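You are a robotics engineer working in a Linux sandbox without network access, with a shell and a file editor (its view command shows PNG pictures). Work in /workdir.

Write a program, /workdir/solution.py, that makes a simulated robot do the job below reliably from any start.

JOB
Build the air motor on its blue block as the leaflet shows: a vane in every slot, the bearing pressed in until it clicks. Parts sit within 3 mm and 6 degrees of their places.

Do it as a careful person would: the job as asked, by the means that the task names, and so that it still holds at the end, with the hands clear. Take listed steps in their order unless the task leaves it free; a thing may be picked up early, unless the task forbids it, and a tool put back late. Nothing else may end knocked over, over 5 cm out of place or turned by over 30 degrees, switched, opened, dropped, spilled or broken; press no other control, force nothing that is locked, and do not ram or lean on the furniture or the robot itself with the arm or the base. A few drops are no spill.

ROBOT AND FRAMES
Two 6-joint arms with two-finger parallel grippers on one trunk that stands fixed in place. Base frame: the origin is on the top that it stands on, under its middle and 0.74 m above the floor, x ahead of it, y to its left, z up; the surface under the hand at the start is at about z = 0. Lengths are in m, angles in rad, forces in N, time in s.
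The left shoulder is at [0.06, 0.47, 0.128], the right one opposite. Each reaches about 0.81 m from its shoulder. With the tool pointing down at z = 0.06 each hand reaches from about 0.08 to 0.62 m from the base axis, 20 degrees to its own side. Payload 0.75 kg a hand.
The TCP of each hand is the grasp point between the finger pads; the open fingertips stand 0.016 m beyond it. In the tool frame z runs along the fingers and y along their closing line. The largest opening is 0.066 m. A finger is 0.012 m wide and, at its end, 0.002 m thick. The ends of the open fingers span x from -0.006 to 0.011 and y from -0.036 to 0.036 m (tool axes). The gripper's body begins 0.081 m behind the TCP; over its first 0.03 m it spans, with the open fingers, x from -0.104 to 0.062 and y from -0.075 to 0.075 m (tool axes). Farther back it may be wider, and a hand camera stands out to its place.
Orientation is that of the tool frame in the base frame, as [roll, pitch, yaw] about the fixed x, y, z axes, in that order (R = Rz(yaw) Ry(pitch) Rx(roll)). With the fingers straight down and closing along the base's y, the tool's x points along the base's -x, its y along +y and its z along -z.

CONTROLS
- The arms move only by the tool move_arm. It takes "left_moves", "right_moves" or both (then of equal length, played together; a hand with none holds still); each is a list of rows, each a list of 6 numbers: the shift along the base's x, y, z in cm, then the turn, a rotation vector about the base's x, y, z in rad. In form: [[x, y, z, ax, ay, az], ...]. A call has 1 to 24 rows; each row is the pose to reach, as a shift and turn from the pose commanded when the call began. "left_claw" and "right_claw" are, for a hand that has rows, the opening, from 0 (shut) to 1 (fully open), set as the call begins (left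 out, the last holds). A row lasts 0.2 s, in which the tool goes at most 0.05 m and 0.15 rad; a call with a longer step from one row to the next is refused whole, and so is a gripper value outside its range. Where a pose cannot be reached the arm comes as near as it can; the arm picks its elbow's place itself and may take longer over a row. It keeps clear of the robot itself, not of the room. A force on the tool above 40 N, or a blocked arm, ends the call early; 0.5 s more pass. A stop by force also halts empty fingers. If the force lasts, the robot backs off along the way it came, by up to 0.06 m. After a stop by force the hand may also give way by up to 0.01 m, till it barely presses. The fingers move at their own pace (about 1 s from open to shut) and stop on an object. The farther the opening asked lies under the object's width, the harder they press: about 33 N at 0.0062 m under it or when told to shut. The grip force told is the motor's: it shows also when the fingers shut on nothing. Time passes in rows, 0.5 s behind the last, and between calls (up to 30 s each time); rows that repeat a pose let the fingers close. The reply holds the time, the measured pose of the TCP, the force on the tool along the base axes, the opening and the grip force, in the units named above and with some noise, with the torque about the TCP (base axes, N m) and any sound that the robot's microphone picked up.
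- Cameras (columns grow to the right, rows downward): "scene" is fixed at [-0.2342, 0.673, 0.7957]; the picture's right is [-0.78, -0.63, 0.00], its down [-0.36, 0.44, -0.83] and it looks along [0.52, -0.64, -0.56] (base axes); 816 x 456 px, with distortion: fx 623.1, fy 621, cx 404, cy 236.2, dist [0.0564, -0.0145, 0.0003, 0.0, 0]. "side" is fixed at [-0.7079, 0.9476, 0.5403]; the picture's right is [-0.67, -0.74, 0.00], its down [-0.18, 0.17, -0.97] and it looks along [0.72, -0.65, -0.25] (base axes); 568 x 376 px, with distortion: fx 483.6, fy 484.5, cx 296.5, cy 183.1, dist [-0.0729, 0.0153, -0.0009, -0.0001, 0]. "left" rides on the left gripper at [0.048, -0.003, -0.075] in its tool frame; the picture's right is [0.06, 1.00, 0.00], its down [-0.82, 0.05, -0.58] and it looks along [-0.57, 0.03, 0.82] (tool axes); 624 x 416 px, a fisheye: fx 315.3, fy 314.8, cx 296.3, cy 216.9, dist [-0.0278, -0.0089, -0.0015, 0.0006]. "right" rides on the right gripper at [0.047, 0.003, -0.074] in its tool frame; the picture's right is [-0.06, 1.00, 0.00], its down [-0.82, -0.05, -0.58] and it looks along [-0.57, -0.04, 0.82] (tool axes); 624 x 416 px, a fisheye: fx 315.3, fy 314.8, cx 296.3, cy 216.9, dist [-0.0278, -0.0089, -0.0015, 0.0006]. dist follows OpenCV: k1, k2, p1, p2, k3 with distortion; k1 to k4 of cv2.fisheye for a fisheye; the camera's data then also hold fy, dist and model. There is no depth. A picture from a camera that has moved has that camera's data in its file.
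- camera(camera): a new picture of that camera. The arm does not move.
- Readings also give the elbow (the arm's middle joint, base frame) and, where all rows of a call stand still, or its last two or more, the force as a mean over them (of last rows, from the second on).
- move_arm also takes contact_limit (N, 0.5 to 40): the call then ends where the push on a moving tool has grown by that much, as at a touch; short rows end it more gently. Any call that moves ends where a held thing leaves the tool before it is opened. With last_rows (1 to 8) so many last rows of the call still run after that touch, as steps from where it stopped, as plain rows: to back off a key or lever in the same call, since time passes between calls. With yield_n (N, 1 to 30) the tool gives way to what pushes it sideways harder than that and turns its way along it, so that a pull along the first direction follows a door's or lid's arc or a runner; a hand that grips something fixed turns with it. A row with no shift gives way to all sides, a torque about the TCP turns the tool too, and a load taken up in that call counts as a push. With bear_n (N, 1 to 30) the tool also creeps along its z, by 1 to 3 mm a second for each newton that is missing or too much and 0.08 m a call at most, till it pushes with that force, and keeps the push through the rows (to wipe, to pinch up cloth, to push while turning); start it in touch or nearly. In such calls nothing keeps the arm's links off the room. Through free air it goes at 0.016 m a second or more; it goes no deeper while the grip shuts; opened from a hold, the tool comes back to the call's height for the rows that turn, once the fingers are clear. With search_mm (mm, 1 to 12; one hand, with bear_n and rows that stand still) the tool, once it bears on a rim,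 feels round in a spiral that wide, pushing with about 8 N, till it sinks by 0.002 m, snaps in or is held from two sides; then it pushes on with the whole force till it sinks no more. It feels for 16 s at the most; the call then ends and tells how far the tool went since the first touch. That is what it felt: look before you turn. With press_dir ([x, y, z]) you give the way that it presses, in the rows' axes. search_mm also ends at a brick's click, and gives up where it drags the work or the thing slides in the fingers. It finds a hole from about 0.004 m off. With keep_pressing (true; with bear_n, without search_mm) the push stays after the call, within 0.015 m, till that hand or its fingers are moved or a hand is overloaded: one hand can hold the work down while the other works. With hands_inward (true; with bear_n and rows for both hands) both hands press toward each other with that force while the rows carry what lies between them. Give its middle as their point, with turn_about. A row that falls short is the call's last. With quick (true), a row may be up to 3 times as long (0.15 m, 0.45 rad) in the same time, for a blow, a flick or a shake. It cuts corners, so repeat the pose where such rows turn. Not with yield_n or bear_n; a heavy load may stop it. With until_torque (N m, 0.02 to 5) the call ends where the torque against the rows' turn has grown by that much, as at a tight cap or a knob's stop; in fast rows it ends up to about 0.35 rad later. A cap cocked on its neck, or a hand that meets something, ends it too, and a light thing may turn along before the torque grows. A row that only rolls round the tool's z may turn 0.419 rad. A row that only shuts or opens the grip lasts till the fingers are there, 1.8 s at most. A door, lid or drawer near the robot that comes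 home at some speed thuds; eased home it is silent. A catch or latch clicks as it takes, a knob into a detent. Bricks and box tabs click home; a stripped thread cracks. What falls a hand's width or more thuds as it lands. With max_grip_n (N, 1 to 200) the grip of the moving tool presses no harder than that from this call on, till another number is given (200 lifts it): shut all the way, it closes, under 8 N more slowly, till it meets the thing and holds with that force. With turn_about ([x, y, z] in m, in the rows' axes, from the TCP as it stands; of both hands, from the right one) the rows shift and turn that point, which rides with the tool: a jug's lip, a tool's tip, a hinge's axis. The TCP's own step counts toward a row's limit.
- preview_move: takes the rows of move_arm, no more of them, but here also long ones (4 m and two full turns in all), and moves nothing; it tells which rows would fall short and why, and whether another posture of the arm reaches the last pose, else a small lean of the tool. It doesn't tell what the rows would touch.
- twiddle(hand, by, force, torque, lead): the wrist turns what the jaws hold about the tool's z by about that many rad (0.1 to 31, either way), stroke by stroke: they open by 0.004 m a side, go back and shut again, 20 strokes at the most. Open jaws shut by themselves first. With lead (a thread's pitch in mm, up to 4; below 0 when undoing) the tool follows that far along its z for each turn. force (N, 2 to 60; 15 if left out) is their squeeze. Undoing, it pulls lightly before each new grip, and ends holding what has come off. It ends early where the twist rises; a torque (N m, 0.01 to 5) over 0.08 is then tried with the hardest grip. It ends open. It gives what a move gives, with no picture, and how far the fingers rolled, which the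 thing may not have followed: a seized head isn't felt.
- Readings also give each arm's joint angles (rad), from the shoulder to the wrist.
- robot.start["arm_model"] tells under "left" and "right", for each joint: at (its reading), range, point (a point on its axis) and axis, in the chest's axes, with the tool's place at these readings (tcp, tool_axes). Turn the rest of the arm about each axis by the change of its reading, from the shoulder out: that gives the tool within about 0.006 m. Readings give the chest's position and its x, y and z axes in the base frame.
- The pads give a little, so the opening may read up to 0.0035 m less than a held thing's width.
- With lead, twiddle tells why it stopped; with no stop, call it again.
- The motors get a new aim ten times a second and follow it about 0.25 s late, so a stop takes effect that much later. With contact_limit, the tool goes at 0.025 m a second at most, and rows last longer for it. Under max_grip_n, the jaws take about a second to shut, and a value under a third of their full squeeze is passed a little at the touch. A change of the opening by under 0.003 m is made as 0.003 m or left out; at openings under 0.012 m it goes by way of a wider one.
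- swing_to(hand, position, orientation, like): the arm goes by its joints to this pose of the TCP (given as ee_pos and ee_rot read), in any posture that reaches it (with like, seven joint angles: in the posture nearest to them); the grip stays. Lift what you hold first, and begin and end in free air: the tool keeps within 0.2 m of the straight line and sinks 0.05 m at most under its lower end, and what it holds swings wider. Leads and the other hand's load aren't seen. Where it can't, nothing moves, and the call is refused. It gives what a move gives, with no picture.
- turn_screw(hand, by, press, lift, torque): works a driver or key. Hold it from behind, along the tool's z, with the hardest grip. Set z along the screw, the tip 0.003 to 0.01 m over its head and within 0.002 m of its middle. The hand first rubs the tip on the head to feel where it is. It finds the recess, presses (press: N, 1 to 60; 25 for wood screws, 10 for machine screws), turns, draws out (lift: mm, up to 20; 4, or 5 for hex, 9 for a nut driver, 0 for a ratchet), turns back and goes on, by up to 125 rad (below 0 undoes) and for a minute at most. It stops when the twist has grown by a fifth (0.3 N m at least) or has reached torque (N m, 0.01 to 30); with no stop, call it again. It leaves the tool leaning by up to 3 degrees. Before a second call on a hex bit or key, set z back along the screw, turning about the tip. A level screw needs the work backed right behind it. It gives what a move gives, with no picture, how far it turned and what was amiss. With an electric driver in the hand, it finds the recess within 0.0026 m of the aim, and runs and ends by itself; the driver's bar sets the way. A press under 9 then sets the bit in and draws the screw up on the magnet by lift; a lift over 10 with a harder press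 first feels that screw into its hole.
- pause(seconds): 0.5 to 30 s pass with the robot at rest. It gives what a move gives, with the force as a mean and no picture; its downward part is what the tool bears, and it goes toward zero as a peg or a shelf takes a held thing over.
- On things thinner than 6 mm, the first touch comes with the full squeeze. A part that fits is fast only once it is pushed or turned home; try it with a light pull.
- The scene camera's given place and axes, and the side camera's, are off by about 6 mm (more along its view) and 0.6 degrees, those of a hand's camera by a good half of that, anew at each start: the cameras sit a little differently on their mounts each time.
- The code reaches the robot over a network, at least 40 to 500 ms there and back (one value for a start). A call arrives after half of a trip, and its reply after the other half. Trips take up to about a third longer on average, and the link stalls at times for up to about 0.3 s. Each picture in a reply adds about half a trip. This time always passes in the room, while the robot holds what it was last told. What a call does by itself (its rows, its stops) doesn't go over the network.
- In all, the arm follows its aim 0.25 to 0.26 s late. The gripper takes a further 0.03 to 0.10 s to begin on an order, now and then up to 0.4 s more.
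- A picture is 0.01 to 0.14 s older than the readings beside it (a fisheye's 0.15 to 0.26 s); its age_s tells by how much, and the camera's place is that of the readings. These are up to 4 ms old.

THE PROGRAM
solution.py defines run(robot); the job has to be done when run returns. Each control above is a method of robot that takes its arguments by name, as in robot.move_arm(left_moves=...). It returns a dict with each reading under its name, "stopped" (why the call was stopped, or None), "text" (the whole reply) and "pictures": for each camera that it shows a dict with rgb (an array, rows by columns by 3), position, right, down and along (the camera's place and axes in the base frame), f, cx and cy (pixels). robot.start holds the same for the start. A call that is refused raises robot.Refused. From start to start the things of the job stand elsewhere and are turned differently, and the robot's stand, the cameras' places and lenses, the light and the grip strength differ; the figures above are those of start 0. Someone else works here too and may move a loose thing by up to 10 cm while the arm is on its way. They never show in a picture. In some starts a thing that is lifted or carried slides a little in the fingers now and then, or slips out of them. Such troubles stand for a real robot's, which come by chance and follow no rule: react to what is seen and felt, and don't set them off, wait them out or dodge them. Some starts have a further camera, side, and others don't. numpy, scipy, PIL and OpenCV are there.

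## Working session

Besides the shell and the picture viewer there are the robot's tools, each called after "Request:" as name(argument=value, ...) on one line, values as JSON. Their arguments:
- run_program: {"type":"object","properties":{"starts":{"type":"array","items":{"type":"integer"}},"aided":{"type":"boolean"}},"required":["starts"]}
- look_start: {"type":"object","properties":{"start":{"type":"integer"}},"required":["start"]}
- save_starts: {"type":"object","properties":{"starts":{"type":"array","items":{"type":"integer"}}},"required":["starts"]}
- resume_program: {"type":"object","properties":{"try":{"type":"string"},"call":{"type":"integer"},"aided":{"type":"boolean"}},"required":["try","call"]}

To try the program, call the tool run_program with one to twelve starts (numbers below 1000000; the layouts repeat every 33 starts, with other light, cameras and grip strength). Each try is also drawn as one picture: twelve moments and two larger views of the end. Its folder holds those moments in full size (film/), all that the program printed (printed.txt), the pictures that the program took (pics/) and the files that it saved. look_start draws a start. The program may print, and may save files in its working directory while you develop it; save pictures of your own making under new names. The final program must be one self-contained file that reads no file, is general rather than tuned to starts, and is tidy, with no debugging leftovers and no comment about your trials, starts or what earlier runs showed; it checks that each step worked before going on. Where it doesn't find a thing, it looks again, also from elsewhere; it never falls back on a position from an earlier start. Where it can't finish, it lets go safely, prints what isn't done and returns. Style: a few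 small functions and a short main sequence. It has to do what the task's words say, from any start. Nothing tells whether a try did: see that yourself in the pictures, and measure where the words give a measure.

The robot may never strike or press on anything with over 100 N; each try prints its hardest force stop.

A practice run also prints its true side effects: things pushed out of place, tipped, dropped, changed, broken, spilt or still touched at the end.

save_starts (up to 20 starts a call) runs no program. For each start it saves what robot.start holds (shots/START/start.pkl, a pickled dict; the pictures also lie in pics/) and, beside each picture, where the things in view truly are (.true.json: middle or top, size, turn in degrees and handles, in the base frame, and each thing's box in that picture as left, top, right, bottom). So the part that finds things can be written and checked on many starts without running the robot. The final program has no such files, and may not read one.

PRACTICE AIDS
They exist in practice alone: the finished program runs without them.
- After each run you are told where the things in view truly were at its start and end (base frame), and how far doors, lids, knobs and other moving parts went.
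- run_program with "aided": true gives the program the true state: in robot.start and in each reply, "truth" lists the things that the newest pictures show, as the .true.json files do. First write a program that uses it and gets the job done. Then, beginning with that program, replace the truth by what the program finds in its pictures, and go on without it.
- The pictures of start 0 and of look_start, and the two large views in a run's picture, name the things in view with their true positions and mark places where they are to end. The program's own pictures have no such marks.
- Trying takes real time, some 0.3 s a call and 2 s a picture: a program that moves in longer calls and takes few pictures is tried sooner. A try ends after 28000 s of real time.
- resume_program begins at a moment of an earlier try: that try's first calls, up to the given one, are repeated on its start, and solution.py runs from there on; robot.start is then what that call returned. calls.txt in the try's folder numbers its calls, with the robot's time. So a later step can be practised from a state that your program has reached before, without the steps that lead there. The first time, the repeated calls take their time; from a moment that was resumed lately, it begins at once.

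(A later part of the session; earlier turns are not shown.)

```bash
cd /workdir && cat src/f_steps.py
```

```text
# ---------------------------------------------------------------- planning

def strain(arm, T, obstacles, openings=(0, OPEN)):
    """How awkward it is to work at a hand pose and above it; infinite without reach or room."""
    postures = np.array([arm.readings_for(up(height) @ T) for height in (0, 0.035, 0.07)])
    play = np.minimum(postures - LOWEST, HIGHEST - postures)
    if not np.all(play > 0.04):
        return np.inf
    room = min(arm.clearance(q, obstacles, openings) for q in postures[::2])
    headroom = arm.clearance(arm.above(postures[1], CRUISING), obstacles)
    stretch, twist, lean = np.maximum(1.3 - postures[:, 2], 0), postures[0, [3, 5]], np.pi - tilt_of(T)
    cost = np.mean(0.6 / play) + 2 * stretch @ stretch + 0.05 * twist @ twist + 1.25 * lean ** 2
    cost += sum(np.abs(q - postures[0]).max() < 0.12 for q in arm.mishaps)
    return np.inf if room < 0.001 else cost + 0.002 / room + 0.002 / max(headroom, 0.001)


def seat_strain(arm, part, seat, grip, obstacles):
    """The strain of setting a part on a seat.

    A seat or pin hole off the motor's axis is best looked at from outside. The cylinder's hole belongs nearly between
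    the fingers, where a push on it cannot swing the cylinder.
    """
    outward, T = (seat @ (PIN_HOME if part.mark else np.eye(4)) - arm.bench.block.pose)[:2, 3], seat @ grip
    best = 0.008 if part is arm.bench.cylinder else np.linalg.norm(outward)
    askew = abs(outward @ T[:2, 0] - best) * (np.linalg.norm(outward) < 0.03)
    return strain(arm, T, obstacles, (part.width, part.width + 0.012)) + 50 * askew


def stood_up(T, angle):
    """The pose of a rotor that lay at T and is raised by an angle, with its short end just over the table."""
    T = T @ up(0.034) @ pose(turn=(0, -angle, 0)) @ up(-0.034)
    return up(0.001 - apply(T, [(0.02, 0, 0.0123), (0.005, 0, 0)])[:, 2].min()) @ T


def ways(bench, part, start, seats):
    """The ways (cost, arm, grip, seat's number) to move a part from the start to one of the seats."""
    obstacles, slender = bench.obstacles(part), 0 < part.width < 0.005
    starts, leans, sides = [start], np.arange(0.15 if slender else -0.3, 0.91, 0.15), part.sides
    if part.lying:
        leans, sides = np.arange(-1.1, 1.11, 0.1), sides[::12]
        if part is bench.rotor and tilt_of(seats[0]) < 1:
            starts += [stood_up(start, angle) for angle in (np.pi / 4, np.pi / 2)]
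    for arm, lean, side in product(bench.arms, leans, sides):
        grip = up(part.hold + 0.003 * abs(lean)) @ side @ pointing_down(0, lean) @ inverse(TIPS)
        cost = max(strain(arm, T @ grip, obstacles, (part.width, part.opening)) for T in starts)
        for k, seat in enumerate(seats if cost < np.inf else []):
            yield cost + seat_strain(arm, part, seat, grip, obstacles), arm, grip, k


def least_cost(bench, part, start, seats):
    return min(map(first, ways(bench, part, start, seats)), default=np.inf)


def handiest(part, seats):
    """The number of the seat on which a held part is set most easily, or else which it gets nearest to."""
    cost = partial(seat_strain, part.parent, part, grip=inverse(part.at), obstacles=part.parent.bench.obstacles())
    return np.argmin([sum(min(cost(up(short) @ seat), 100) for short in (0, 0.005, 0.012)) for seat in seats])


def plan(bench, part, seats):
    """The arm and the grip with which a part is moved most easily."""
    for cost, arm, grip, _ in sorted(ways(bench, part, part.pose, seats), key=first):
        if cost < np.inf and arm.admits(part.pose @ grip):
            print('plan', part.name, arm.side, round(cost, 2), 'lean', round(np.pi - tilt_of(grip), 2), arm.readings_for(part.pose @ grip), arm.readings_for(seats[_] @ grip))  #D
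            return arm, grip
    raise OutOfReach(f'the {part.name} is out of reach')


def free_spot(part, arm, like):
    """A pose on the table with room for a part, in easy reach of an arm and turned towards it like the given pose."""
    spots = np.array(list(product(np.arange(0.1, 0.5, 0.01), np.arange(-0.4, 0.41, 0.01))))
    costs = 5 * np.maximum(0.075 - KDTree(arm.bench.obstacles(part)[:, :2]).query(spots)[0], 0)
    for shoulder in (arm.shoulder, arm.bench.nearest(part.pose[:3, 3]).shoulder):
        costs += (np.linalg.norm(spots - shoulder[:2], axis=1) - 0.36) ** 2
    best = spots[np.argmin(costs)]
    return flat(*best, yaw_of(like) + bearing_of(best - arm.shoulder[:2]) - bearing_of(like[:3, 3] - arm.shoulder))


# ---------------------------------------------------------------- keeping things in sight

SLIDES = ((0, 0), (0.006, 0), (0.012, 0), (0, 0.15), (0, -0.15), (0, 0.33), (0, -0.33))
LEANS = 0.02 * np.arange(-10, 11)


def miss(now, wanted):
    """Sideways and upward distance, tilt and turn between two poses of a thing."""
    d = inverse(wanted) @ now
    return np.array([*d[:3, 3], tilt_of(d), yaw_of(d)])


def alike(seat, other):
    return np.all(np.abs(miss(seat, other)) < [0.0006, 0.0005, 0.0012, 0.02, 0.02])


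def slid(part, turns=(0,)):
    """The poses that a held part may have slid, swung or turned to."""
    return [part.shifted([0, 0, 0, 0, swing, 0]) @ flat(0, 0, turn, -slide) for slide, swing in SLIDES for turn in turns]


def look_around(arm, picture, things):
    """Measures things that may stand a little off their place."""
    base, former, fits = things[0], things[0].at, []
    for thing in things:
        thing.doubt(3 if thing is base else 0 if thing.found or thing.held else 1)
    for x, y in product(range(-15, 16, 5), repeat=2):
        base.at = flat(x * MM, y * MM, 0) @ former
        arm.fit(picture, things, WIDE[2:])
        fits.append((sum(thing.fitting for thing in things) - np.hypot(x, y), base.at))
    base.at = max(fits, key=first)[1]
    return arm.look(picture, things, WIDE[2:])


def showing(picture, frame):
    """How well the pin shows at a pose in the camera's frame: its top, and the pixels of its sides less those missing."""
    outline = pin_outline(inverse(frame)[:3, 3] / MM)
    found, _, seen, strength = picture.edges(placed(frame, outline), 3)
    uv, top, brass = picture.pixels(apply(frame, outline[:, :3])), outline[:, 2] > 0.0675, outline[:, 2] > 0.0205
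    fits = seen * strength * np.exp(-np.sum((found - uv) ** 2, 1) / 12)
    return 8 * fits[top].mean() + np.linalg.norm(np.ptp(uv[brass], axis=0)) * (fits[brass].mean() - 0.5)


def find_lean(pin, sights, levels):
    """Measures a pin that may lean any way in its hole, with its foot near one of the levels.

    Each sight is a picture with the pose, in its camera's frame, of what the pin stands in.
    """
    def score(at):
        unlikely = 300 * abs(at - pin.at)[2, 3] + 20 * tilt_of(at)
        return sum(showing(picture, frame @ at) for picture, frame in sights) - unlikely

    hole = (PIN_HOME if pin.parent.name == 'block' else PIN_PLACE)[:2, 3]
    guesses = [pose((*hole, level + 0.006), lean) @ flat(0, 0, yaw_of(pin.at), -0.006)
               for level, *lean in product(levels, LEANS, LEANS, [0])]
    before = snapshot(pin)
    pin.put(pin.parent, max(guesses, key=score), STANDING * [1, 1, len(levels), 1, 1, 1])
    for picture, frame in sights:
        x, pin.cov, counts = adjust(picture, [pin], lambda x: [frame @ pin.shifted(x)], pin.cov, (3, 2.5, 2.5))
        pin.at, pin.seen, pin.fitting = pin.shifted(x), pin.seen + counts[0][0], pin.fitting + counts[0][1]
    if pin.share < 0.42:
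        recall(before)
        raise Trouble('the pin cannot be seen')


def track(arm, things):
    """Measures things that are about where they were; allows for more if they do not fit."""
    picture = arm.picture()
    for part in arm.bench.carried:
        if not arm.holds(part):
            raise Trouble(f'the {part.name} has slipped from the fingers')
    standing = [thing for thing in things if not thing.held]
    for thing in standing:
        thing.doubt(0.2)
    if arm.look(picture, things, NEAR) or look_around(arm, picture, things):
        return picture
    pin = arm.bench.pin
    if standing[-1] is pin and look_around(arm, picture, [pin.parent]):
        find_lean(pin, [(picture, inverse(picture.eye) @ pin.parent.pose)], [pin.at[2, 3]])
        return picture
    print('lost sight', [(t.name, t.seen, t.fitting) for t in things])  #D
    raise Trouble('the ' + ' and the '.join(thing.name for thing in standing if not thing.found) + ' cannot be seen')


def measure_held(arm, things, turns=(0,), former=()):
    """Measures how the last of the things sits in the fingers; it may have slid, or sit in one of its former seats."""
    part, picture = things[-1], track(arm, things)
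    if part.mark:
        turn_anew(picture, part)
        arm.look(picture, things, NEAR)
    best_guess(arm, picture, things, [*former, *slid(part, turns)], part.clarity + 0.08, WIDE[1:])
    if not part.found:
        raise Trouble(f'the {part.name} cannot be seen in the fingers')


def check_held(arm, picture, things):
    """Makes sure that the last of the things still sits in the fingers as it was measured."""
    part, seat, before = things[-1], things[-1].at, snapshot(arm, *things)
    best_guess(arm, picture, things, slid(part), part.clarity + 0.35, WIDE[1:])
    steady = part.found and alike(part.at, seat)
    recall(before)
    if not steady:
        raise Slid(f'the {part.name} has slid in the fingers')


def side_views(arm, T, thing):
    """Hand poses at the height and turn of T from which the camera sees a thing's top past the fingers, the best first."""
    top, eye, options = apply(thing.pose, [0, 0, thing.height]), arm.eye_at(T, arm.errors)[:3, 3], []
    inward, cost = (arm.shoulder - top) * [0.04, 0.04, 0], partial(strain, arm, obstacles=arm.bench.obstacles())
    for side in (0.4, -0.4, 0.8, -0.8):
        ray = T[:3, :3] @ [-0.21, side, 1]
        views = [pose(k * inward + top - eye - ray * (top - eye)[2] / ray[2]) @ T for k in range(3)]
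        options.append(min([(cost(view) + 100 * (k + abs(side)), view) for k, view in enumerate(views)], key=first))
    return [view for total, view in sorted(options, key=first) if total < np.inf] or [T]


def sight_pin(arm, T):
    """Measures from up to three places beside a hand pose how high the pin stands in the block and how it leans."""
    bench, sights = arm.bench, []
    for view in reversed(side_views(arm, T, bench.pin)[:3]):
        arm.travel(view)
        picture = without_carried(bench, track(arm, [bench.block, *bench.carried]))
        sights.append((picture, inverse(picture.eye) @ bench.block.pose))
    find_lean(bench.pin, sights, PIN_HOME[2, 3] + np.arange(-1, 15, 2.5) * MM)


# ---------------------------------------------------------------- handling

NUDGES = np.array([(0, 0), (0, 0), (0.7, 0), (-0.7, 0), (0, 0.6), (0, -0.6), (1.4, 0), (-1.4, 0)])


def settle(arm, things, wanted, point, tolerance):
    """Looks and comes down anew till the hand is at wanted(); the tolerance holds for a frame that rides with it."""
    for k in range(8):
        picture = track(arm, things)
        if things[-1].held:
            check_held(arm, picture, things)
        off = miss(arm.pose @ point(), wanted() @ point())
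        print(' settle', things[-1].name, np.round(off * 1e3, 1), [(t.seen, t.fitting) for t in things])  #D
        if np.all(np.abs(off) < np.array(tolerance) * MM * (1 + 0.05 * k ** 2 + 0.1 * k)):
            return
        arm.learn(np.clip(1 / (k + 0.15), 0.3, 1))
        arm.approach(wanted())
    raise Trouble('the hand does not settle')


def reach_for(arm, part, grip):
    """Brings the open fingers down round a part."""
    things = [thing for thing in (part.parent, None if part.lying else part) if thing]
    things = arm.bench.stack if part in arm.bench.stack else things
    clear = part.points[:, 2].max() - (part.pose @ grip @ TIPS)[2, 3] + 0.01
    arm.grip(part.opening)
    arm.travel(up(clear + 0.012) @ part.pose @ grip)
    settle(arm, things, lambda: up(clear) @ part.pose @ grip, lambda: inverse(grip) @ up(part.hold), (1, 1, 3, 20, 20))
    for height in (0.006, 0):
        arm.learn(GENTLY)
        arm.straight(up(height) @ part.pose @ grip)
    track(arm, things)
    print(' round', miss(arm.pose @ inverse(grip) @ up(part.hold), part.pose @ up(part.hold)) * 1e3, [(t.seen, t.fitting) for t in things])  #D


def grasp(arm, part, grip):
    reach_for(arm, part, grip)
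    arm.grip(0)
    print(' width', arm.opening, arm.reply[arm.side + '_grip_force'])  #D
    if not arm.holds(part):
        raise Trouble(f'the fingers missed the {part.name}')


def take_hold(bench, part, goal):
    """Grips a thing so that it can be moved to the goal without lifting it; returns the arm and the grip."""
    arm, grip = plan(bench, part, [goal])
    grasp(arm, part, grip)
    return arm, inverse(part.pose) @ arm.pose


def stand_up(arm, part):
    """Raises a lying rotor by its shaft while the table bears its other end."""
    start = part.pose
    for angles in np.linspace(0, np.pi / 2, 20).reshape(4, 5):
        arm.learn(GENTLY)
        arm.follow([arm.readings_for(stood_up(start, angle) @ inverse(part.at)) for angle in angles])
        print(' stand', miss(part.pose, stood_up(start, angles[-1])) * 1e3, arm.reply[arm.side + '_ft_force'], arm.opening, held_truth(part))  #D


def draw_vane(arm, vane):
    """Sets a gripped vane upright in its slot and draws it out; if the holder comes along, it is lowered back."""
    holder, slot = arm.bench.holder, VANE_PLACES[arm.bench.vanes.index(vane)]
    upright = holder.pose @ slot @ inverse(vane.at)
    arm.learn(GENTLY)
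    arm.straight(up(0.002) @ upright)
    arm.rise(0.038)
    holder.doubt(1)
    arm.fit(arm.picture(), [holder], NEAR)
    print(' holder stays', round(holder.share, 2))  #D
    if holder.share < 0.3 and arm.holds(vane):
        arm.straight(upright)
        vane.put(holder, slot, STANDING)
        raise Trouble('a vane sticks in the holder')


def pick(arm, part, grip):
    """Lifts a part out; the closing fingers draw it to their middle."""
    grasp(arm, part, grip)
    lying, off = part.lying, inverse(TIPS) @ inverse(arm.pose) @ part.pose @ grip @ TIPS
    rolls = part.name != 'vane' and not lying
    seat = TIPS @ pose(off[:3, 3] * [1, 0, 1], turn_of(off) * [0, 1, rolls]) @ inverse(grip @ TIPS)
    part.put(arm, seat, SLIDING * [0.5, 0.5, 0.2, 0.5, 0.3, 0.5])
    if lying and part is arm.bench.rotor:
        stand_up(arm, part)
    if part.name == 'vane':
        draw_vane(arm, part)
    else:
        arm.rise(0.075 if part in arm.bench.stack else 0.04)
    arm.bench.stack = [thing for thing in arm.bench.stack if thing is not part]
    if not (lying and part.mark):
        measure_held(arm, [part], SLOTS / 6 if lying else (0,))
    print(' held', part.seen, part.fitting, miss(part.at, seat) * 1e3, held_truth(part))  #D


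def peek(arm, part, place):
    """From beside the motor, measures how the part sits in the fingers, till two views agree on it."""
    bench, seats, things = arm.bench, [part.at], arm.bench.stack + [part]
    if part is bench.cylinder:
< truncated lines 303-469 >
...h, thing):
    """Slides a thing that stands too close to the robot a little towards the block, past its neighbours."""
    others = KDTree(bench.obstacles(thing)[:, :2])
    shifts = [pose(apply(spin(way), [0.03, 0, 0])) for way in ALL_ROUND]
    goal = min(shifts, key=lambda shift: np.linalg.norm((shift @ thing.pose - bench.block.pose)[:2, 3])
               - 20 * min(others.query(apply(shift, thing.points)[:, :2])[0].min(), 0.012)) @ thing.pose
    arm, grip = take_hold(bench, thing, goal)
    bench.movable.remove(thing)
    arm.straight(up(0.002) @ goal @ grip)
    let_go(arm, thing.put(None, goal, LYING))
    locate(bench, thing)


def fetch(bench, part, seats):
    if part.lying and (part.mark or least_cost(bench, part, part.pose, seats) == np.inf):
        set_upright(bench, part)
    if part.parent is None:
        relay(bench, part, seats)
    try:
        arm, grip = plan(bench, part, seats)
    except OutOfReach:
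        if part.base not in bench.movable:
            raise
        draw_out(bench, part.base)
        arm, grip = plan(bench, part, seats)
    pick(arm, part, grip)


def install(bench, part, parent, homes, stops, tolerance):
    """Moves a part to the handiest of its homes on the parent; returns the arm and the grip that still hold it."""
    locate(bench, bench.block if part.held else part.base)
    if part.held:
        measure_held(part.parent, [part])
    else:
        fetch(bench, part, [up(max(stops[-1], 0) * MM) @ parent.pose @ home for home in homes])
    home = insert(part.parent, part, parent, homes, stops, tolerance)
    arm, grip = part.parent, inverse(part.at)
    part.put(parent, home, LYING * [0.6, 0.6, 5, 1, 1, 1])
    return arm, grip


def confirm(arm, part, proud=0.0):
    """Lets go of a part and checks from two sides that it has stayed where it was set; it may stand a little proud."""
    let_go(arm, part)
    spread = min(proud or 0.002, 0.003)
    home, part.at = part.at, part.at @ up(spread / 2)
    part.cov[2, 2] += spread ** 2
    if part not in arm.bench.stack:
        arm.bench.stack.append(part)
    track(arm, arm.bench.stack)
    arm.travel(side_views(arm, arm.pose, part)[0])
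    track(arm, arm.bench.stack)
    print(' placed', part.name, miss(part.at, home) * 1e3, [(t.seen, t.fitting) for t in arm.bench.stack], in_motor())  #D
    if np.any(np.abs(miss(part.at, home)) > [0.0025, 0.0025, 0.002 + proud, 0.09, 0.09 if part.mark else TURN]):
        raise Trouble(f'the {part.name} does not sit in its place')
    if not proud:
        part.at = up(home[2, 3] - part.at[2, 3]) @ part.at


# ---------------------------------------------------------------- the rotor's slots

STEPS_ROUND = np.array([0, 1, -1, 2, -2, 3, -3])


def find_slots(arm):
    """Measures how the rotor is turned by the six dark slots in its face."""
    rotor, picture, ring = arm.bench.rotor, track(arm, arm.bench.stack), arc((0, 0, 56), 15, ANY, 120)[:, :3]
    light = picture.sample(picture.rgb, picture.pixels(apply(inverse(picture.eye) @ rotor.pose, [ring])))[0] @ STEEL
    print(' slots', np.degrees(np.angle(-light @ np.exp(6j * bearing_of(ring.T))) / 6).round(1), (abs(light @ np.exp(6j * bearing_of(ring.T))) / light.sum()).round(2))  #D
    rotor.at = rotor.at @ spin(np.angle(-light @ np.exp(6j * bearing_of(ring.T))) / 6)
    rotor.doubt(0.5)
    arm.look(picture, arm.bench.stack)


def turn_rotor(bench, angle):
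    """Turns the rotor by its shaft through about the angle, to where the pin stands between two slots."""
    rotor = bench.rotor
    angle -= wrap(yaw_of(rotor.at) + angle, SIXTH)
    arm, grip = take_hold(bench, rotor, rotor.pose @ spin(angle))
    arm.learn(GENTLY)
    arm.follow([arm.readings_for(rotor.pose @ spin(turn) @ grip) for turn in np.linspace(0, angle, 9)])
    print(' turned', round(angle, 2), miss(arm.pose @ inverse(grip), rotor.pose @ spin(angle)) * 1e3, arm.reply[arm.side + '_ft_force'])  #D
    rotor.put(bench.block, rotor.at @ spin(angle), LYING * [0.6, 0.6, 5, 1, 1, 4])
    let_go(arm, rotor)
    find_slots(arm)
    print(' rotor yaw', round(np.degrees(wrap(yaw_of(rotor.at), SIXTH)), 1), in_motor())  #D


def turn_by_slots(bench, steps):
    for _ in range(abs(steps)):
        turn_rotor(bench, np.sign(steps) * SIXTH)


def vane_ends(arm):
    """View by view, how far from the rotor's axis the brown of a vane reaches in each slot; zero if none shows.

    The first view is from where the hand is, and the others are from both sides, as the shaft may hide a slot.
    """
    rotor, radii = arm.bench.rotor, np.arange(0.014, 0.026, 0.0004)
    face = apply(rotor.pose, [0, 0, 0.056])
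    aside = apply(spin(bearing_of(face - arm.shoulder)), [0, -0.05, 0])
    for side in (0, 1, -1):
        if not side or look_at(arm, face + side * aside, 0.09, 1.4 * side):
            picture = track(arm, arm.bench.stack)
            frame = inverse(picture.eye) @ rotor.pose
            lines = [apply(frame @ flat(0, 0, slot, 0.0545), np.outer(radii, [1, 0, 0])) for slot in SLOTS]
            brown = picture.sample(picture.rgb, picture.pixels(np.array(lines))) @ [1, -1.2, 0]
            print(' ends', np.max(radii * (brown > max(9, 0.5 * brown.max())), 1) * 1e3 - 5.5, brown.max().round(), in_motor()[-1])  #D
            yield np.max(radii * (brown > max(9, 0.5 * brown.max())), 1)


def next_homes(bench, vane, free):
    """Turns the rotor till a free home is in reach, best the way round that leaves the first vanes near the pin.

    Returns the homes in reach that are farthest from the pin: there a vane may land far out, and is best tucked in early.
    """
    seats = [up(0.029) @ bench.rotor.pose @ home for home in VANE_HOMES]
    costs = np.full(len(seats), np.inf)
    for cost, _, _, k in ways(bench, vane, vane.pose, seats):
        costs[k] = min(costs[k], cost)
    print(' slot costs', costs, free)  #D
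    way = 1 if apply(inverse(bench.block.pose), bench.nearest(bench.holder.pose[:3, 3]).shoulder)[0] < 0 else -1
    for steps in way * STEPS_ROUND:
        handy = [k for k in free if np.roll(costs, -2 * steps)[k] < costs.min() + 4]
        if handy:
            turn_by_slots(bench, steps)
            to_pin = {k: (bench.rotor.at @ VANE_HOMES[k])[1, 3] for k in handy}
            return [k for k in handy if to_pin[k] < min(to_pin.values()) + 0.005]
    return free


def farthest_end(ends, bearings, steps):
    """How far the vanes will reach after some sixths of a turn: they creep outwards, but not past the bore's wall."""
    for k in range(1, abs(steps) + 1):
        ends = np.minimum(ends + 0.0009, 0.0235 - 0.003 * np.sin(bearings + np.sign(steps) * k * SIXTH))
    return ends.max()


def tuck_vanes(bench):
    """Turns a vane that lies far out to where the wall pushes it back; tells how many vanes there are."""
    ends = np.max(list(vane_ends(bench.active)), 0)
    reach = partial(farthest_end, ends, yaw_of(bench.rotor.at) + SLOTS)
    turn_by_slots(bench, min(STEPS_ROUND, key=lambda steps: max(reach(steps) + 0.0003 * abs(steps), 0.0222)))
    return np.count_nonzero(ends)


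# ---------------------------------------------------------------- the steps of the leaflet

# A vane goes in leaning outwards, with its foot at the slot's bottom: the fingers then get down past the shaft.
VANE_HOMES = [spin(slot) @ pose((0.0137, 0, 0.011), (0, 0.05, 0)) @ spin(half) for slot in SLOTS for half in (0, np.pi)]


def set_pin(bench):
    """Starts the pin in its tight hole, as far as the grip on it allows; one that stands askew is taken anew."""
    pin, block = bench.pin, bench.block
    if pin.parent is block:
        arm, grip = take_hold(bench, pin, pin.pose)
    else:
        homes = [PIN_HOME @ spin(yaw) for yaw in ALL_ROUND[::2]]
        arm, grip = install(bench, pin, block, homes, (20, 12.4), (0.5, 0.5, 2.8, 20, 100))
    home = PIN_HOME @ spin(yaw_of(pin.at))
    height, aside = push_home(arm, [block], lambda: block.pose @ home @ grip, 10)
    if aside or height > 0.013:
        pin.put(arm, inverse(grip), SLIDING)
        raise Trouble('the pin does not enter its hole')
    bench.stack = [block, pin.put(block, up(max(height, 0) + 0.002) @ home, STANDING)]
    let_go(arm, pin)
    sight_pin(arm, up(0.03) @ arm.pose)
    print(' placed', pin.name, miss(pin.at, home) * 1e3, round(height * 1e3, 1), in_motor())  #D
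    if np.any(miss(pin.at, home)[2:4] > [0.013, 0.09]):
        raise Trouble('the pin does not sit in its hole')


def set_cylinder(bench):
    top = (bench.pin.at[2, 3] + bench.pin.height - 0.031) / MM
    stops = (*(top + np.array([6, -1.5, -5, -9, -13, -18, -26])), 22, 9, 2, -3)
    arm, _ = install(bench, bench.cylinder, bench.block, [up(0.031)], stops, (0.4, 0.4, 2, 15, 10))
    bench.pin.put(bench.block, up(bench.pin.at[2, 3] - PIN_HOME[2, 3]) @ PIN_HOME, STANDING / 4)
    confirm(arm, bench.cylinder)


def press_pin(bench):
    """Pushes the pin to the bottom of its hole with the shut fingertips, now that the cylinder guides it."""
    pin = bench.pin
    pin.width, pin.hold, pin.opening = 0, pin.height + 0.004, 0
    locate(bench, bench.block)
    arm, grip = plan(bench, pin, [pin.pose])
    grip = pose([*(0.0015 * grip[:2, 0]), pin.height] - apply(grip @ TIPS, [0.0035, 0, 0.004])) @ grip
    for tolerance in (0.0012, 0.0018, 0.0025):
        reach_for(arm, pin, up(0.002) @ grip)
        height, aside = push_home(arm, [bench.block, bench.cylinder], lambda: bench.block.pose @ PIN_HOME @ grip, 30)
        arm.rise(0.045)
        print(' pressed pin', np.inf if aside else height, in_motor())  #D
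        if abs(height + 0.0004) < tolerance and not aside:
            pin.put(bench.block, PIN_HOME, STANDING / 4).play = LYING / 4
            return arm.grip(OPEN)
        pin.put(bench.block, up(np.median([0, height + 0.002, (pin.at - PIN_HOME)[2, 3]])) @ PIN_HOME, STANDING / 4)
    raise Trouble('the pin does not go home')


def set_rotor(bench):
    rotor = bench.rotor
    homes = [flat(0, 0, yaw, 0.0203) for yaw in (ALL_ROUND if rotor.lying or rotor.held else SLOTS)]
    arm, _ = install(bench, rotor, bench.block, homes, (60, 49, 40, 28, 19, 13, 8, 2, -3), (1, 1, 6, 20, 20))
    confirm(arm, rotor)


def square_rotor(bench):
    """Turns the rotor so that the pin stands between two slots."""
    locate(bench, bench.block)
    find_slots(bench.active)
    if abs(wrap(yaw_of(bench.rotor.at), SIXTH)) > 0.06:
        turn_rotor(bench, 0)


def set_vane(bench):
    vane = next((vane for vane in bench.vanes if vane.parent is not bench.rotor), None)
    if vane is None:
        return
    taken = [other.at for other in bench.vanes if other.parent is bench.rotor]
    free = [k for k, home in enumerate(VANE_HOMES) if all(np.linalg.norm((at - home)[:2, 3]) > 0.008 for at in taken)]
    if not vane.known:
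        raise Trouble('a vane has missed its slot')
    homes = [VANE_HOMES[k] for k in (free if vane.held else next_homes(bench, vane, free))]
    arm, grip = install(bench, vane, bench.rotor, homes, (49, 41, 34, 29), (0.7, 0.45, 3, 20, 20))
    vane.at = pose(-0.045 * vane.at[:3, 3] * [1, 1, 0]) @ vane.at
    sink(arm, vane, grip, 0.029)
    let_go(arm, vane)
    slot = round(bearing_of(vane.at[:3, 3]) / SIXTH)
    end = next((ends[slot] for ends in vane_ends(arm) if ends[slot]), 0)
    if not end:
        vane.put(None, None, LYING)
        raise Trouble('a vane has missed its slot')
    if end > 0.0218 and len(taken) < len(SLOTS) - 1:
        tuck_vanes(bench)


def check_vanes(bench):
    locate(bench, bench.block)
    if tuck_vanes(bench) < len(SLOTS):
        raise Trouble('a slot is empty')
    square_rotor(bench)


def set_plate(bench):
    to_pin = apply(bench.pin.at, [0, 0, bench.pin.height]) + apply(bench.cylinder.at, PIN_HOME[:3, 3])
    home = flat(0, 0, np.clip(bearing_of(to_pin) - np.pi / 2, -0.03, 0.03), 0.0753)
    arm, _ = install(bench, bench.plate, bench.block, [home], (32, 28.5, 23, 16, 11, 7, 3, -3), (0.7, 0.7, 2.5, 15, 10))
    confirm(arm, bench.plate)


def set_bearing(bench):
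    homes = [flat(0, 0, yaw, 0.085) for yaw in ALL_ROUND[::2]]
    arm, _ = install(bench, bench.bearing, bench.block, homes, (22, 13, 7, 3), (0.6, 0.6, 3, 20, 100))
    confirm(arm, bench.bearing, 0.004)


def press_bearing(bench):
    """Presses the bearing down with the fingertips astride the shaft, harder each time, till it snaps in."""
    rotor = bench.rotor
    rotor.hold, rotor.opening = 0.081, 0.019
    locate(bench, bench.block)
    arm, grip = plan(bench, rotor, [rotor.pose])
    reach_for(arm, rotor, grip)
    for force in (6, 12, 18, 24, 30):
        arm.send([arm.command] * 10, bear_n=force, press_dir=[0, 0, -1])
        print(' press', force, miss(arm.pose @ inverse(grip), rotor.pose) * 1e3, arm.reply[arm.side + '_ft_force'], arm.reply.get('heard'))  #D
        if re.search('snap|click', str(arm.reply.get('heard'))):
            return let_go(arm, rotor)
    raise Trouble('the bearing does not click')


# ---------------------------------------------------------------- the job

STEPS = (overview, get_bearings, find_parts, set_pin, set_cylinder, press_pin, set_rotor, square_rotor, *[set_vane] * 6,
         check_vanes, set_plate, set_bearing, press_bearing)
MISHAPS = (Trouble, ValueError, LookupError, cv2.error)


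def back_off(bench):
    """After a mishap, lifts the hands clear; what has slipped out is to be sought below the hand."""
    for part in bench.carried:
        if not part.parent.holds(part):
            part.put(None, flat(*part.pose[:2, 3], 0), LYING)
    for arm in bench.arms:
        if not bench.carried:
            arm.grip(arm.opening + 0.012)
        if arm.pose[2, 3] < 0.15:
            arm.mishaps.append(arm.joints)
            with suppress(Trouble):
                arm.rise(0.07)
        if not bench.carried:
            arm.grip(OPEN)


def put_away(parts):
    for part in parts:
        with suppress(Trouble):
            set_down(part.parent, part, free_spot(part, part.parent, part.pose))


def attempt(bench, step):
    """Tries a step four times; for the third try, a loose part that is still in a hand is put down and taken anew."""
    for tries_left in (3, 2, 1, 0):
        try:
            put_away([part for part in bench.carried if part in bench.loose and tries_left == 1])
            return step(bench)
        except MISHAPS as trouble:  #D
            print('TROUBLE', step.__name__, trouble); film(bench)  #D
            back_off(bench)  #D
            if not tries_left or DEV.get('fragile'): raise  #D
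        except MISHAPS:
            back_off(bench)
            if not tries_left:
                raise


def run(robot):
    bench = Bench(robot)
    for done, step in enumerate(STEPS):
        try:
            attempt(bench, step)
        except MISHAPS as trouble:
            print(f'Stopped, as {trouble}. Not done:', ', '.join(step.__name__.replace('_', ' ') for step in STEPS[done:]))
            break
    put_away(bench.carried)
    for arm in bench.arms:
        with suppress(Trouble):
            arm.park()
```

```bash
cd /workdir && sed -n 300,472p src/f_steps.py
```

```text
    """From beside the motor, measures how the part sits in the fingers, till two views agree on it."""
    bench, seats, things = arm.bench, [part.at], arm.bench.stack + [part]
    if part is bench.cylinder:
        sight_pin(arm, place @ inverse(part.at))
        things.remove(bench.pin)
    views = side_views(arm, place @ inverse(part.at), bench.stack[-1])[:2]
    for view in views + [up(0.012) @ view for view in views]:
        arm.travel(view)
        part.doubt(0.2)
        measure_held(arm, things, former=seats[:-1])
        print(' peek', part.name, part.seen, part.fitting, miss(part.at, seats[-1]) * 1e3, held_truth(part))  #D
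        if any(alike(part.at, seat) for seat in seats):
            break
        seats.append(part.at)
    part.put(arm, part.at, np.zeros(6))


def lower(arm, things, place, stops, enough):
    """Lowers the last of the things from stop to stop, taking aim at each; fails if it is held up or swings too early."""
    part, free = things[-1], arm.push
    for height in [*stops, stops[-1], stops[-1]]:
        arm.learn(GENTLY)
        arm.straight(place(height) @ inverse(part.at), 0.002)
        track(arm, things)
        short = miss(part.pose, place(height))[2]
        print(' lower', part.name, round(height * 1e3, 1), np.round(miss(part.pose, place(height)) * 1e3, 1), np.round(arm.push - free, 1), [(t.seen, t.fitting) for t in things], held_truth(part))  #D
        held_up = arm.push - free > 6 and short > 0.001 or part.drums and not part.found and height > 0.002
        if held_up or height == stops[-1] and height + short < enough:
            break
    return height + short < enough


def lead_in(bench, part, level):
    """How a part whose bottom is at a level is held off its way.

    The rotor enters on the bore's wide side; the cylinder leans like the pin till its hole has caught it.
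    """
    if part is bench.rotor:
        return pose((0, -0.002 * np.clip((level - 0.042) / 0.016, 0, 1), 0))
    top, foot = apply(bench.pin.at, [0, 0, bench.pin.height]), apply(PIN_HOME, [0, 0, 0.012])
    share = np.clip((level - top[2] + 0.018) / 0.009, 0, 1) * (part is bench.cylinder)
    return pose(foot, share * np.cross([0, 0, 1], top - foot) / (top - foot)[2]) @ pose(-foot)


def insert(arm, part, parent, homes, stops, tolerance):
    """Takes aim at the first stop and lowers the part through the others; draws back and aims anew where it sticks.

    A part that seems to slide while the hand takes aim is measured anew, twice at most. Returns the home that it went to.
    """
    bench, stops, misses = arm.bench, np.array(stops) * MM, 0
    seats = [up(max(stops[-1], 0)) @ parent.pose @ home for home in homes]
    stack_top = max(thing.pose[2, 3] + thing.height for thing in bench.stack)
    things = [thing for thing in bench.stack if not (part.mark and thing is bench.pin)] + [part]

    def place(height):
        nudge = pose([*(NUDGES[misses % len(NUDGES)] @ arm.pose[:2, :2].T * MM), 0])
        return nudge @ parent.pose @ lead_in(bench, part, home[2, 3] + height) @ up(height) @ home

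    home = homes[handiest(part, seats)]
    for tries in range(len(NUDGES)):
        peek(arm, part, place(max(stops[0] + 0.02, stack_top + 0.02 - (parent.pose @ home)[2, 3])))
        home = homes[handiest(part, seats)]
        arm.travel(place(stops[0] + 0.01) @ inverse(part.at))
        with suppress(Slid):
            watched = things if tries < misses + 2 else things[:-1]
            settle(arm, watched, lambda: place(stops[0]) @ inverse(part.at), lambda: part.at, tolerance)
            if lower(arm, things, place, stops[1:], max(stops[-1], 0) + tolerance[2] * MM):
                return home
            misses += 1
        print(' AGAIN')  #D
        arm.rise(stops[0] + 0.015 - miss(part.pose, place(0))[2])
    raise Trouble(f'the {part.name} does not go in')


def push_home(arm, things, goal, most):
    """Pushes the hand straight down till it stalls at goal(), with up to most newtons.

    Tells the height that it got to, and whether it was pushed aside.
    """
    lag, load, height = arm.lag, 0, (arm.pose - goal())[2, 3]
    for _ in range(32):
        arm.learn(0.6)
        arm.straight(up(height - 0.0012) @ goal(), 0.002, load=load)
        track(arm, things)
        before, height = height, (arm.pose - goal())[2, 3]
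        print(' push', load, (apply(arm.pose, TIPS[:3, 3]) - apply(goal(), TIPS[:3, 3])) * 1e3, turn_of(arm.pose @ inverse(goal())) * 1e3, arm.reply[arm.side + '_ft_force'], np.round((arm.lag - lag) * 1e3), [m for m in in_motor() if 'pin' in m])  #D
        load += 2.5 * (before - height < 0.0007)
        aside = np.linalg.norm((arm.pose - goal())[:2, 3]) > 0.003
        if aside or load > most or height < -0.003 or height < 0.001 and before - height < 0.0004 and load > 7:
            break
    arm.lag = lag
    for _ in range(2 if aside else 5):
        arm.straight(up(height) @ goal())
        track(arm, things)
        arm.learn(0.6)
        print(' eased', (apply(arm.pose, TIPS[:3, 3]) - apply(goal(), TIPS[:3, 3])) * 1e3, turn_of(arm.pose @ inverse(goal())) * 1e3, arm.reply[arm.side + '_ft_force'], [m for m in in_motor() if 'pin' in m])  #D
        if np.linalg.norm((arm.pose - goal())[:2, 3]) < 0.0007:
            break
    return height, aside


def sink(arm, part, grip, height):
    """Takes a part on down from a height as far as the fingers have room, so that it falls the least."""
    way = [arm.readings_for(up(level) @ part.pose @ grip) for level in np.arange(height, 0, -0.0012)]
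    room = partial(arm.clearance, obstacles=arm.bench.obstacles(part), openings=(part.width, part.width + 0.012))
    arm.learn(GENTLY)
    arm.follow(list(takewhile(lambda q: room(q) > 0.0015, way)))
    print(' sunk', miss(arm.pose @ inverse(grip), part.pose) * 1e3, round(yaw_of(part.at) - bearing_of(part.at[:3, 3]), 1), round(np.degrees(wrap(bearing_of((part.parent.at @ part.at)[:3, 3]) - np.pi / 2))), round(bearing_of(part.at[:3, 3]) / SIXTH), arm.reply[arm.side + '_ft_force'])  #D


def let_go(arm, part):
    arm.grip(part.width + 0.012)
    arm.rise(0.045)
    arm.grip(OPEN)


def set_down(arm, part, spot):
    arm.travel(up(0.02) @ spot @ inverse(part.at))
    for height in (0.01, 0.003, -0.002, -0.002):
        arm.learn(GENTLY)
        arm.straight(up(height) @ spot @ inverse(part.at), 0.002)
        print(' down', miss(part.pose, spot) * 1e3, arm.push, held_truth(part))  #D
    let_go(arm, part.put(None, spot, LYING))


def carry_to(bench, part, spots):
    """Moves a part to the handiest of some spots on the table."""
    arm, grip = plan(bench, part, spots)
    pick(arm, part, grip)
    set_down(arm, part, spots[handiest(part, spots)])
    locate(bench, part)


def relay(bench, part, seats):
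    """Moves a part to a free spot first, if it can be set on a seat much more easily from there."""
    worth = least_cost(bench, part, part.pose, seats) - (0.7 if part.mark else 1.7)
    options = [[free_spot(part, arm, seat) for seat in seats] for arm in bench.arms if worth > 1]
    costs = [0.2 * least_cost(bench, part, part.pose, spots) + least_cost(bench, part, spots[0], seats) for spots in options]
    print(' relay', part.name, np.array(costs), round(worth, 2), [spots[0][:2, 3] for spots in options])  #D
    if min(costs, default=np.inf) < worth:
        carry_to(bench, part, options[np.argmin(costs)])


def swing_round(bench, part, seats):
    """Turns a lying part on the table if it cannot be stood up as it lies."""
    def turned(angle):
        return part.parent.pose @ spin(angle) @ part.at

    def cost(angle):
        there = turned(angle)
        return 0.3 * abs(angle) + least_cost(bench, part, there, seats) + 0.2 * least_cost(bench, part, part.pose, [there])

    if least_cost(bench, part, part.pose, seats) == np.inf:
        turn = min((0.7, -0.7, 1.4, -1.4, 2.1, -2.1), key=cost)
        print(' swing', turn)  #D
        arm, grip = take_hold(bench, part, turned(turn))
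        arm.follow([arm.readings_for(up(0.001) @ turned(angle) @ grip) for angle in np.linspace(0, turn, 20)])
        part.parent.put(None, part.parent.pose @ spin(turn), LYING)
        let_go(arm, part)
        locate(bench, part.parent)


def set_upright(bench, part):
    """Stands a part that has fallen over on a free spot."""
    spots = [free_spot(part, arm, bench.block.pose @ spin(yaw)) for arm in bench.arms for yaw in ALL_ROUND[::2]]
    swing_round(bench, part, spots)
    carry_to(bench, part, spots)


def draw_out(bench, thing):
    """Slides a thing that stands too close to the robot a little towards the block, past its neighbours."""
    others = KDTree(bench.obstacles(thing)[:, :2])
    shifts = [pose(apply(spin(way), [0.03, 0, 0])) for way in ALL_ROUND]
```

```bash
cd /workdir && cat src/d_arm.py
```

```text
# ---------------------------------------------------------------- the arms

WIDE, NEAR, FINE = (30, 20, 12, 8, 4, 2.5, 2.5), (10, 6, 4, 2.5, 2.5), (5, 3, 2.5)
OPEN = 0.066
FRICTION, LAG = np.array([[3, 15, 10, 3, 5, 5], [0, -2, 14, 0, 0, 0]]) * 1e-3
STIFFNESS = np.array([45, 230, 230, 20, 45, 10])
GENTLY = np.array([0.3, 0.7, 0.7, 0.3, 0.7, 0.3])
CRUISING, LEVELS = 0.2, np.arange(0.05, 0.36, 0.03)
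BODY = np.array([[(-24, -80, -120), (28, 80, -76)], [(-115, -22, -170), (0, 22, -76)], [(-40, -40, -240), (40, 40, -76)],
                 [(30, -30, -150), (67, 30, -62)]]) * MM


def gap_to_hand(points, shut, opened, load):
    """The least distance of points in the tool frame from a load's boxes and from the gripper between two openings."""
    points = np.column_stack([points[:, 0], np.abs(points[:, 1]), points[:, 2]])
    rise = np.clip(0.016 - points[:, 2:], 0, 0.08)
    finger = ([-0.0014, shut / 2, -0.076] + rise * [-0.36, 0, 0],
              [0.0086, opened / 2 + 0.002, 0.016] + rise * [0.19, 0.45, 0])
    return min(np.linalg.norm(points - np.clip(points, *box), axis=1).min(initial=0.05) for box in (finger, *BODY, *load))


def rows_between(a, b):
    """How many rows it takes from one posture to another at an easy pace."""
    poses = [tool_at(np.zeros(3), q) for q in np.linspace(a, b, 5)]
    steps = [inverse(T) @ U for T, U in zip(poses, poses[1:])]
    most = max(max(np.linalg.norm(step[:3, 3]) / 0.036, np.linalg.norm(turn_of(step)) / 0.13) for step in steps)
    return max(4 * most, abs(a[2] - b[2]) / 0.18)


def drawn_in(q):
    return np.array([q[0], -0.35, 1.95, 0, 1.55, q[5]])


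def path_through(*corners):
    """Postures a row apart."""
    return [q for a, b in zip(corners, corners[1:]) for q in np.linspace(a, b, 3 + int(rows_between(a, b)))]


class Arm:
    """One arm with its camera. It learns how the true hand differs from the readings and from the commands."""

    def __init__(self, robot, side, bench):
        self.robot, self.side, self.bench, self.reply = robot, side, bench, robot.start
        self.shoulder = np.add(robot.start['chest position'], robot.start['arm_model'][side]['point'][1])
        self.command = self.reading
        self.mount = inverse(self.reading) @ Picture(robot.start['pictures'][side]).eye
        self.errors, self.slack = np.zeros(14), np.zeros(6)
        self.aim, self.lag, self.way = self.joints, LAG, np.zeros(6)
        self.parked, self.mishaps = False, []

    @property
    def reading(self):
        T = pose(self.reply[self.side + '_ee_pos'])
        T[:3, :3] = Rotation.from_euler('xyz', self.reply[self.side + '_ee_rot']).as_matrix()
        return T

    @property
    def joints(self):
        return joints_for(self.shoulder, self.reading)

    @property
    def opening(self):
        return self.reply[self.side + '_gripper_width']

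    @property
    def push(self):
        return self.reply[self.side + '_ft_force'][2]

    @property
    def pose(self):
        return self.hand_at(self.joints + self.slack, self.errors)

    def hand_at(self, q, errors):
        """True hand pose for joint readings; errors are six joint offsets, two sags and the camera's seat."""
        sag = [0, errors[6] * np.sin(q[1] + 0.2), errors[7] * np.sin(q[1] + q[2]), 0, 0, 0]
        return tool_at(self.shoulder, q + errors[:6] + sag)

    def readings_for(self, T):
        q = joints_for(self.shoulder, T)
        return q - self.errors[:6] - [0, self.errors[6] * np.sin(q[1] + 0.2), self.errors[7] * np.sin(q[1] + q[2]), 0, 0, 0]

    def eye_at(self, hand, errors):
        return hand @ self.mount @ pose(errors[8:11], errors[11:14])

    # seeing

    def picture(self, fingers_hidden=True):
        picture = Picture(self.robot.camera(camera=self.side)['pictures'][self.side])
        picture.eye = self.eye_at(self.pose, self.errors)
        for sign in (1, -1) if fingers_hidden else ():
            corners = finger_edges(self.opening, sign) + np.outer([2, 2, 1, 0, 0, 0], [0, sign, 0])
            rim = np.vstack([line(a, b, ANY, 8) for a, b in zip(corners, corners[1:])])[:, :3]
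            picture.cover(apply(inverse(picture.eye) @ self.pose, rim))
        return picture

    def frames(self, things, errors, slack, shifts):
        """The things in the camera's frame, for a guess at all that is unknown."""
        world = {self: self.hand_at(self.joints + slack, errors)}
        for thing, shift in zip(things, np.reshape(shifts, (-1, 6))):
            base = np.eye(4) if thing.parent is None else world[thing.parent] if thing.parent in world else thing.parent.pose
            world[thing] = base @ thing.shifted(shift)
        camera = inverse(self.eye_at(world[self], errors))
        return [camera @ world[thing] for thing in things]

    def fit(self, picture, things, reaches):
        cov = block_diag(np.eye(6) * 0.002 ** 2, *[thing.cov for thing in things])
        x, cov, counts = adjust(
            picture, things, lambda x: self.frames(things, self.errors, self.slack + x[:6], x[6:]), cov, reaches)
        for thing, count in zip(things, counts):
            thing.seen, thing.fitting, thing.clarity = count
            thing.found = thing.fitting >= max(0.45 * thing.seen - 4, 4 * thing.held) and np.sum(counts, 0)[1] >= 20
        return x, cov

    def look(self, picture, things, reaches=FINE):
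        """Measures the things (parents first) and the hand's own slack in one picture, if the lowest and topmost fit."""
        x, cov = self.fit(picture, things, reaches)
        standing = [thing for thing in things if not thing.held]
        if standing and not (standing[0].found and standing[-1].found):
            return False
        self.slack = self.slack + x[:6]
        picture.eye = self.eye_at(self.pose, self.errors)
        for k, thing in enumerate(things):
            own = slice(6 + 6 * k, 12 + 6 * k)
            thing.at, thing.cov = thing.shifted(x[own]), cov[own, own]
        return True

    # moving

    def rows(self, poses):
        """Poses as rows; a turn that passes half a round counts on."""
        rows = np.array([[*(100 * (T[:3, 3] - self.command[:3, 3])), *turn_of(T @ inverse(self.command))] for T in poses])
        for before, turn in zip(rows[:, 3:], rows[1:, 3:]):
            if np.linalg.norm(turn - before) > np.pi:
                turn *= 1 - TURN / np.linalg.norm(turn)
        return {self.side + '_moves': rows.tolist()}

    def admits(self, T):
        """Whether a pose is so far from the arm's own base that the robot goes there, with a little to spare."""
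        inward = (self.shoulder - T[:3, 3]) * [1, 1, 0]
        if np.linalg.norm(inward) > 0.26:
            return True
        down = [self.over(pose(0.03 * inward) @ T, height) for height in (0.1, -0.003)]
        way = [*np.linspace(drawn_in(self.aim), drawn_in(down[0]), 6), *np.linspace(drawn_in(down[0]), down[0], 4), down[1]]
        return 'fall short' not in self.robot.preview_move(**self.rows([tool_at(self.shoulder, q) for q in way]))['text']

    def send(self, poses, **options):
        """Plays poses as rows; tells whether they ran to their end."""
        try:
            self.reply = self.robot.move_arm(**self.rows(poses), **options)
        except self.robot.Refused as refusal:
            raise Trouble(f'a move was refused: {refusal}')
        self.command = poses[-1]
        stopped = self.reply['stopped'] or np.abs(joints_for(self.shoulder, self.command) - self.joints)[:3].max() > 0.2
        if stopped and not self.reply['stopped']: print('STOPPED short', joints_for(self.shoulder, self.command), self.joints)  #D
        if stopped or 'bear_n' in options:
            self.take_up()
        return not stopped

    def take_up(self):
        """Reckons the command anew from the readings."""
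        self.aim = self.joints + self.slack
        self.command = tool_at(self.shoulder, self.aim + self.way * FRICTION - self.lag)

    def give(self, q):
        """How far each joint gives for a newton from below."""
        heights = np.array([tool_at(self.shoulder, q + turn)[2, 3] for turn in 1e-4 * np.eye(6)])
        return (heights - tool_at(self.shoulder, q)[2, 3]) / 1e-4 / STIFFNESS

    def follow(self, waypoints, load=0, **options):
        """Goes through joint readings; each joint is commanded ahead by as much as friction and a load hold it back.

        A stretched arm goes slowly, as its friction then reads as a large force.
        """
        if np.isnan(waypoints).any():
            raise Trouble('a place is out of reach')
        poses, q, rest = [], joints_for(self.shoulder, self.command), self.aim
        for self.aim in waypoints:
            turning = np.abs(self.aim - rest) > 0.002
            self.way, rest = np.where(turning, np.sign(self.aim - rest), self.way), np.where(turning, self.aim, rest)
            goal = np.clip(self.aim + self.way * FRICTION - self.lag - load * self.give(self.aim), LOWEST, HIGHEST)
            n = 1 + int(rows_between(q, goal) / np.clip((min(q[2], goal[2]) - 0.55) / 0.6, 0.25, 1))
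            poses += [tool_at(self.shoulder, q + (goal - q) * k / n) for k in range(1, n + 1)]
            q = goal
        return all(self.send(poses[k:k + 24], **options) for k in range(0, len(poses), 24))

    def learn(self, gain=1.0):
        """Takes what the joints have fallen short of their aim as the lag to expect."""
        short = np.clip(self.lag + gain * (self.joints + self.slack - self.aim), -0.07, 0.07) - self.lag
        self.aim, self.lag = self.aim + short, self.lag + short

    def grip(self, opening):
        self.send([self.command] * 2, **{self.side + '_claw': float(np.clip(opening / OPEN, 0, 1))})

    def holds(self, part):
        return max(part.width - 0.003, 0.0009) < self.opening < part.width + 0.002

    def rise(self, height):
        way = [self.over(self.pose, step) for step in np.linspace(0, height, 2 + int(height / 0.007))[1:]]
        for stretch in np.array_split(way, 1 + (height > 0.05)):
            self.learn(GENTLY)
            self.follow(stretch)

    def over(self, T, height):
        """Joint readings for a pose raised straight up, and from the shoulder once the arm is too stretched for that."""
        for straight in np.linspace(height, 0, 12):
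            q = self.readings_for(up(straight) @ T)
            if q[2] > 0.72:
                break
        return q if straight == height else self.above(q, T[2, 3] + height)

    def above(self, q, height):
        """A posture raised till the TCP is at least that high: straight up if it is folded, else from the shoulder."""
        T, folded = self.hand_at(q, self.errors), np.clip(2 * (q[2] - 1.9), 0, 1)
        if folded and height > T[2, 3]:
            q = q + wrap(self.readings_for(up(folded * (height - T[2, 3])) @ T) - self.readings_for(T))
        for _ in range(3):
            tcp = self.hand_at(q, self.errors)[:3, 3]
            q = q - [0, max(height - tcp[2], 0) / max(np.linalg.norm(tcp - self.shoulder), 0.2), 0, 0, 0, 0]
        return q

    def way_down(self, T, height):
        """Joint readings that end at T with every joint last turning its usual way, so that friction repeats."""
        way = [self.over(T, height * share) for share in (1, 1, 1, 0.85, 0.65, 0.45, 0.28, 0.13, 0)]
        return np.array(way) - np.outer([0, 1, 0.4, 0, 0, 0, 0, 0, 0], [0.009, 0, 0, 0.01, 0, 0.012])

    def clearance(self, q, obstacles, openings=(0, OPEN), load=()):
        """The least distance of the hand and forearm from the obstacles, the table and the arm's own base."""
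        hand = self.hand_at(q, self.errors)
        points = np.vstack([apply(inverse(hand), obstacles), apply(inverse(tool_at(self.shoulder, q)), TRUNK)])
        points = points[np.all(np.abs(points + [0.02, 0, 0.07]) < [0.14, 0.13, 0.2], 1)]
        elbow = apply(pose(self.shoulder, (0, 0, q[0])) @ pose(turn=(0, q[1], 0)), UPPER_ARM)
        forearm = apply(hand, [0, 0, -HAND]) - elbow
        along = np.clip((obstacles - elbow) @ forearm / FOREARM ** 2, 0, 1)
        lowest = hand[2, 3] + np.min(BODY * hand[2, :3], axis=1).sum(1).min()
        beside = np.linalg.norm(elbow + along[:, None] * forearm - obstacles, axis=1).min() - 0.04
        x, y, z = (apply(hand, [(0, 0.075, -0.09), (0, -0.075, -0.09)]) - self.shoulder).T
        own_base = np.maximum(np.hypot(x, y) - 0.13, z - 0.025).min()
        return min(gap_to_hand(points, *openings, load), lowest, beside, own_base)

    def lifted(self, path, room):
        """A path at cruising height, but higher or lower where that gives more room; with its cost in front."""
        grid = [[self.above(q, height) for height in LEVELS] for q in path]
        costs = np.maximum(4 - 100 * np.array([list(map(room, column)) for column in grid]), 0) ** 3
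        costs[[0, -1]] = np.cumsum(costs[[0, -1]], 1)
        ways = [(0, [])] * len(LEVELS)
        for column, extra in zip(grid, costs + np.maximum(LEVELS - CRUISING, 60 * (CRUISING - LEVELS))):
            best = [min(ways[max(k - 1, 0):k + 2], key=first) for k in range(len(ways))]
            ways = [(cost + more, way + [q]) for (cost, way), more, q in zip(best, extra, column)]
        return min(ways, key=first)

    def route(self, goal):
        """A way to a posture that keeps clear, swung round at full reach or with the hand drawn in."""
        load = [apply(inverse(self.pose), part.points) for part in self.bench.carried if part.parent is self]
        boxes = [(points.min(0), points.max(0)) for points in load]
        room = partial(self.clearance, obstacles=self.bench.obstacles(), load=boxes)
        direct = [self.above(q, CRUISING) for q in path_through(self.above(self.aim, CRUISING), self.above(goal, CRUISING))]
        if min(map(room, direct)) > 0.035:
            return direct
        paths = path_through(self.aim, goal), path_through(self.aim, drawn_in(self.aim), drawn_in(goal), goal)
        return min([self.lifted(path, room) for path in paths], key=first)[1]

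    def travel(self, T):
        """Goes over everything and comes down to T; the other arm makes way."""
        for other in self.bench.arms:
            if other is not self:
                other.park()
        self.bench.active, way = self, self.way_down(T, 0.025)
        if np.isnan(way).any():
            raise Trouble('a place is out of reach')
        near = np.linalg.norm(self.pose[:2, 3] - T[:2, 3]) < 0.02 and np.abs(way[0] - self.aim)[3:].max() < 0.3
        self.slack, self.lag, self.parked = np.zeros(6), LAG, False
        if not self.follow([*([] if near else self.route(way[0])), *way]):
            raise Trouble('the arm met something on its way')
        self.take_up()

    def park(self):
        if not self.parked:
            goal = np.array([0.45 * np.sign(self.shoulder[1]), -0.5, 1.7, 0, 1.9, 0])
            self.parked = self.follow([*self.route(goal), goal])

    def approach(self, T):
        self.follow(self.way_down(T, 0.018))

    def straight(self, T, step=0.004, **options):
        """Moves in a straight line from where the hand is aimed to T."""
        start = self.hand_at(self.aim, self.errors)
        shift, turn = T[:3, 3] - start[:3, 3], turn_of(inverse(start) @ T)
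        n = 1 + int(max(np.linalg.norm(shift) / step, np.linalg.norm(turn) / (8 * step)))
        return self.follow([self.readings_for(pose(shift * s) @ start @ pose(turn=turn * s))
                            for s in np.arange(1, n + 1) / n], **options)
```

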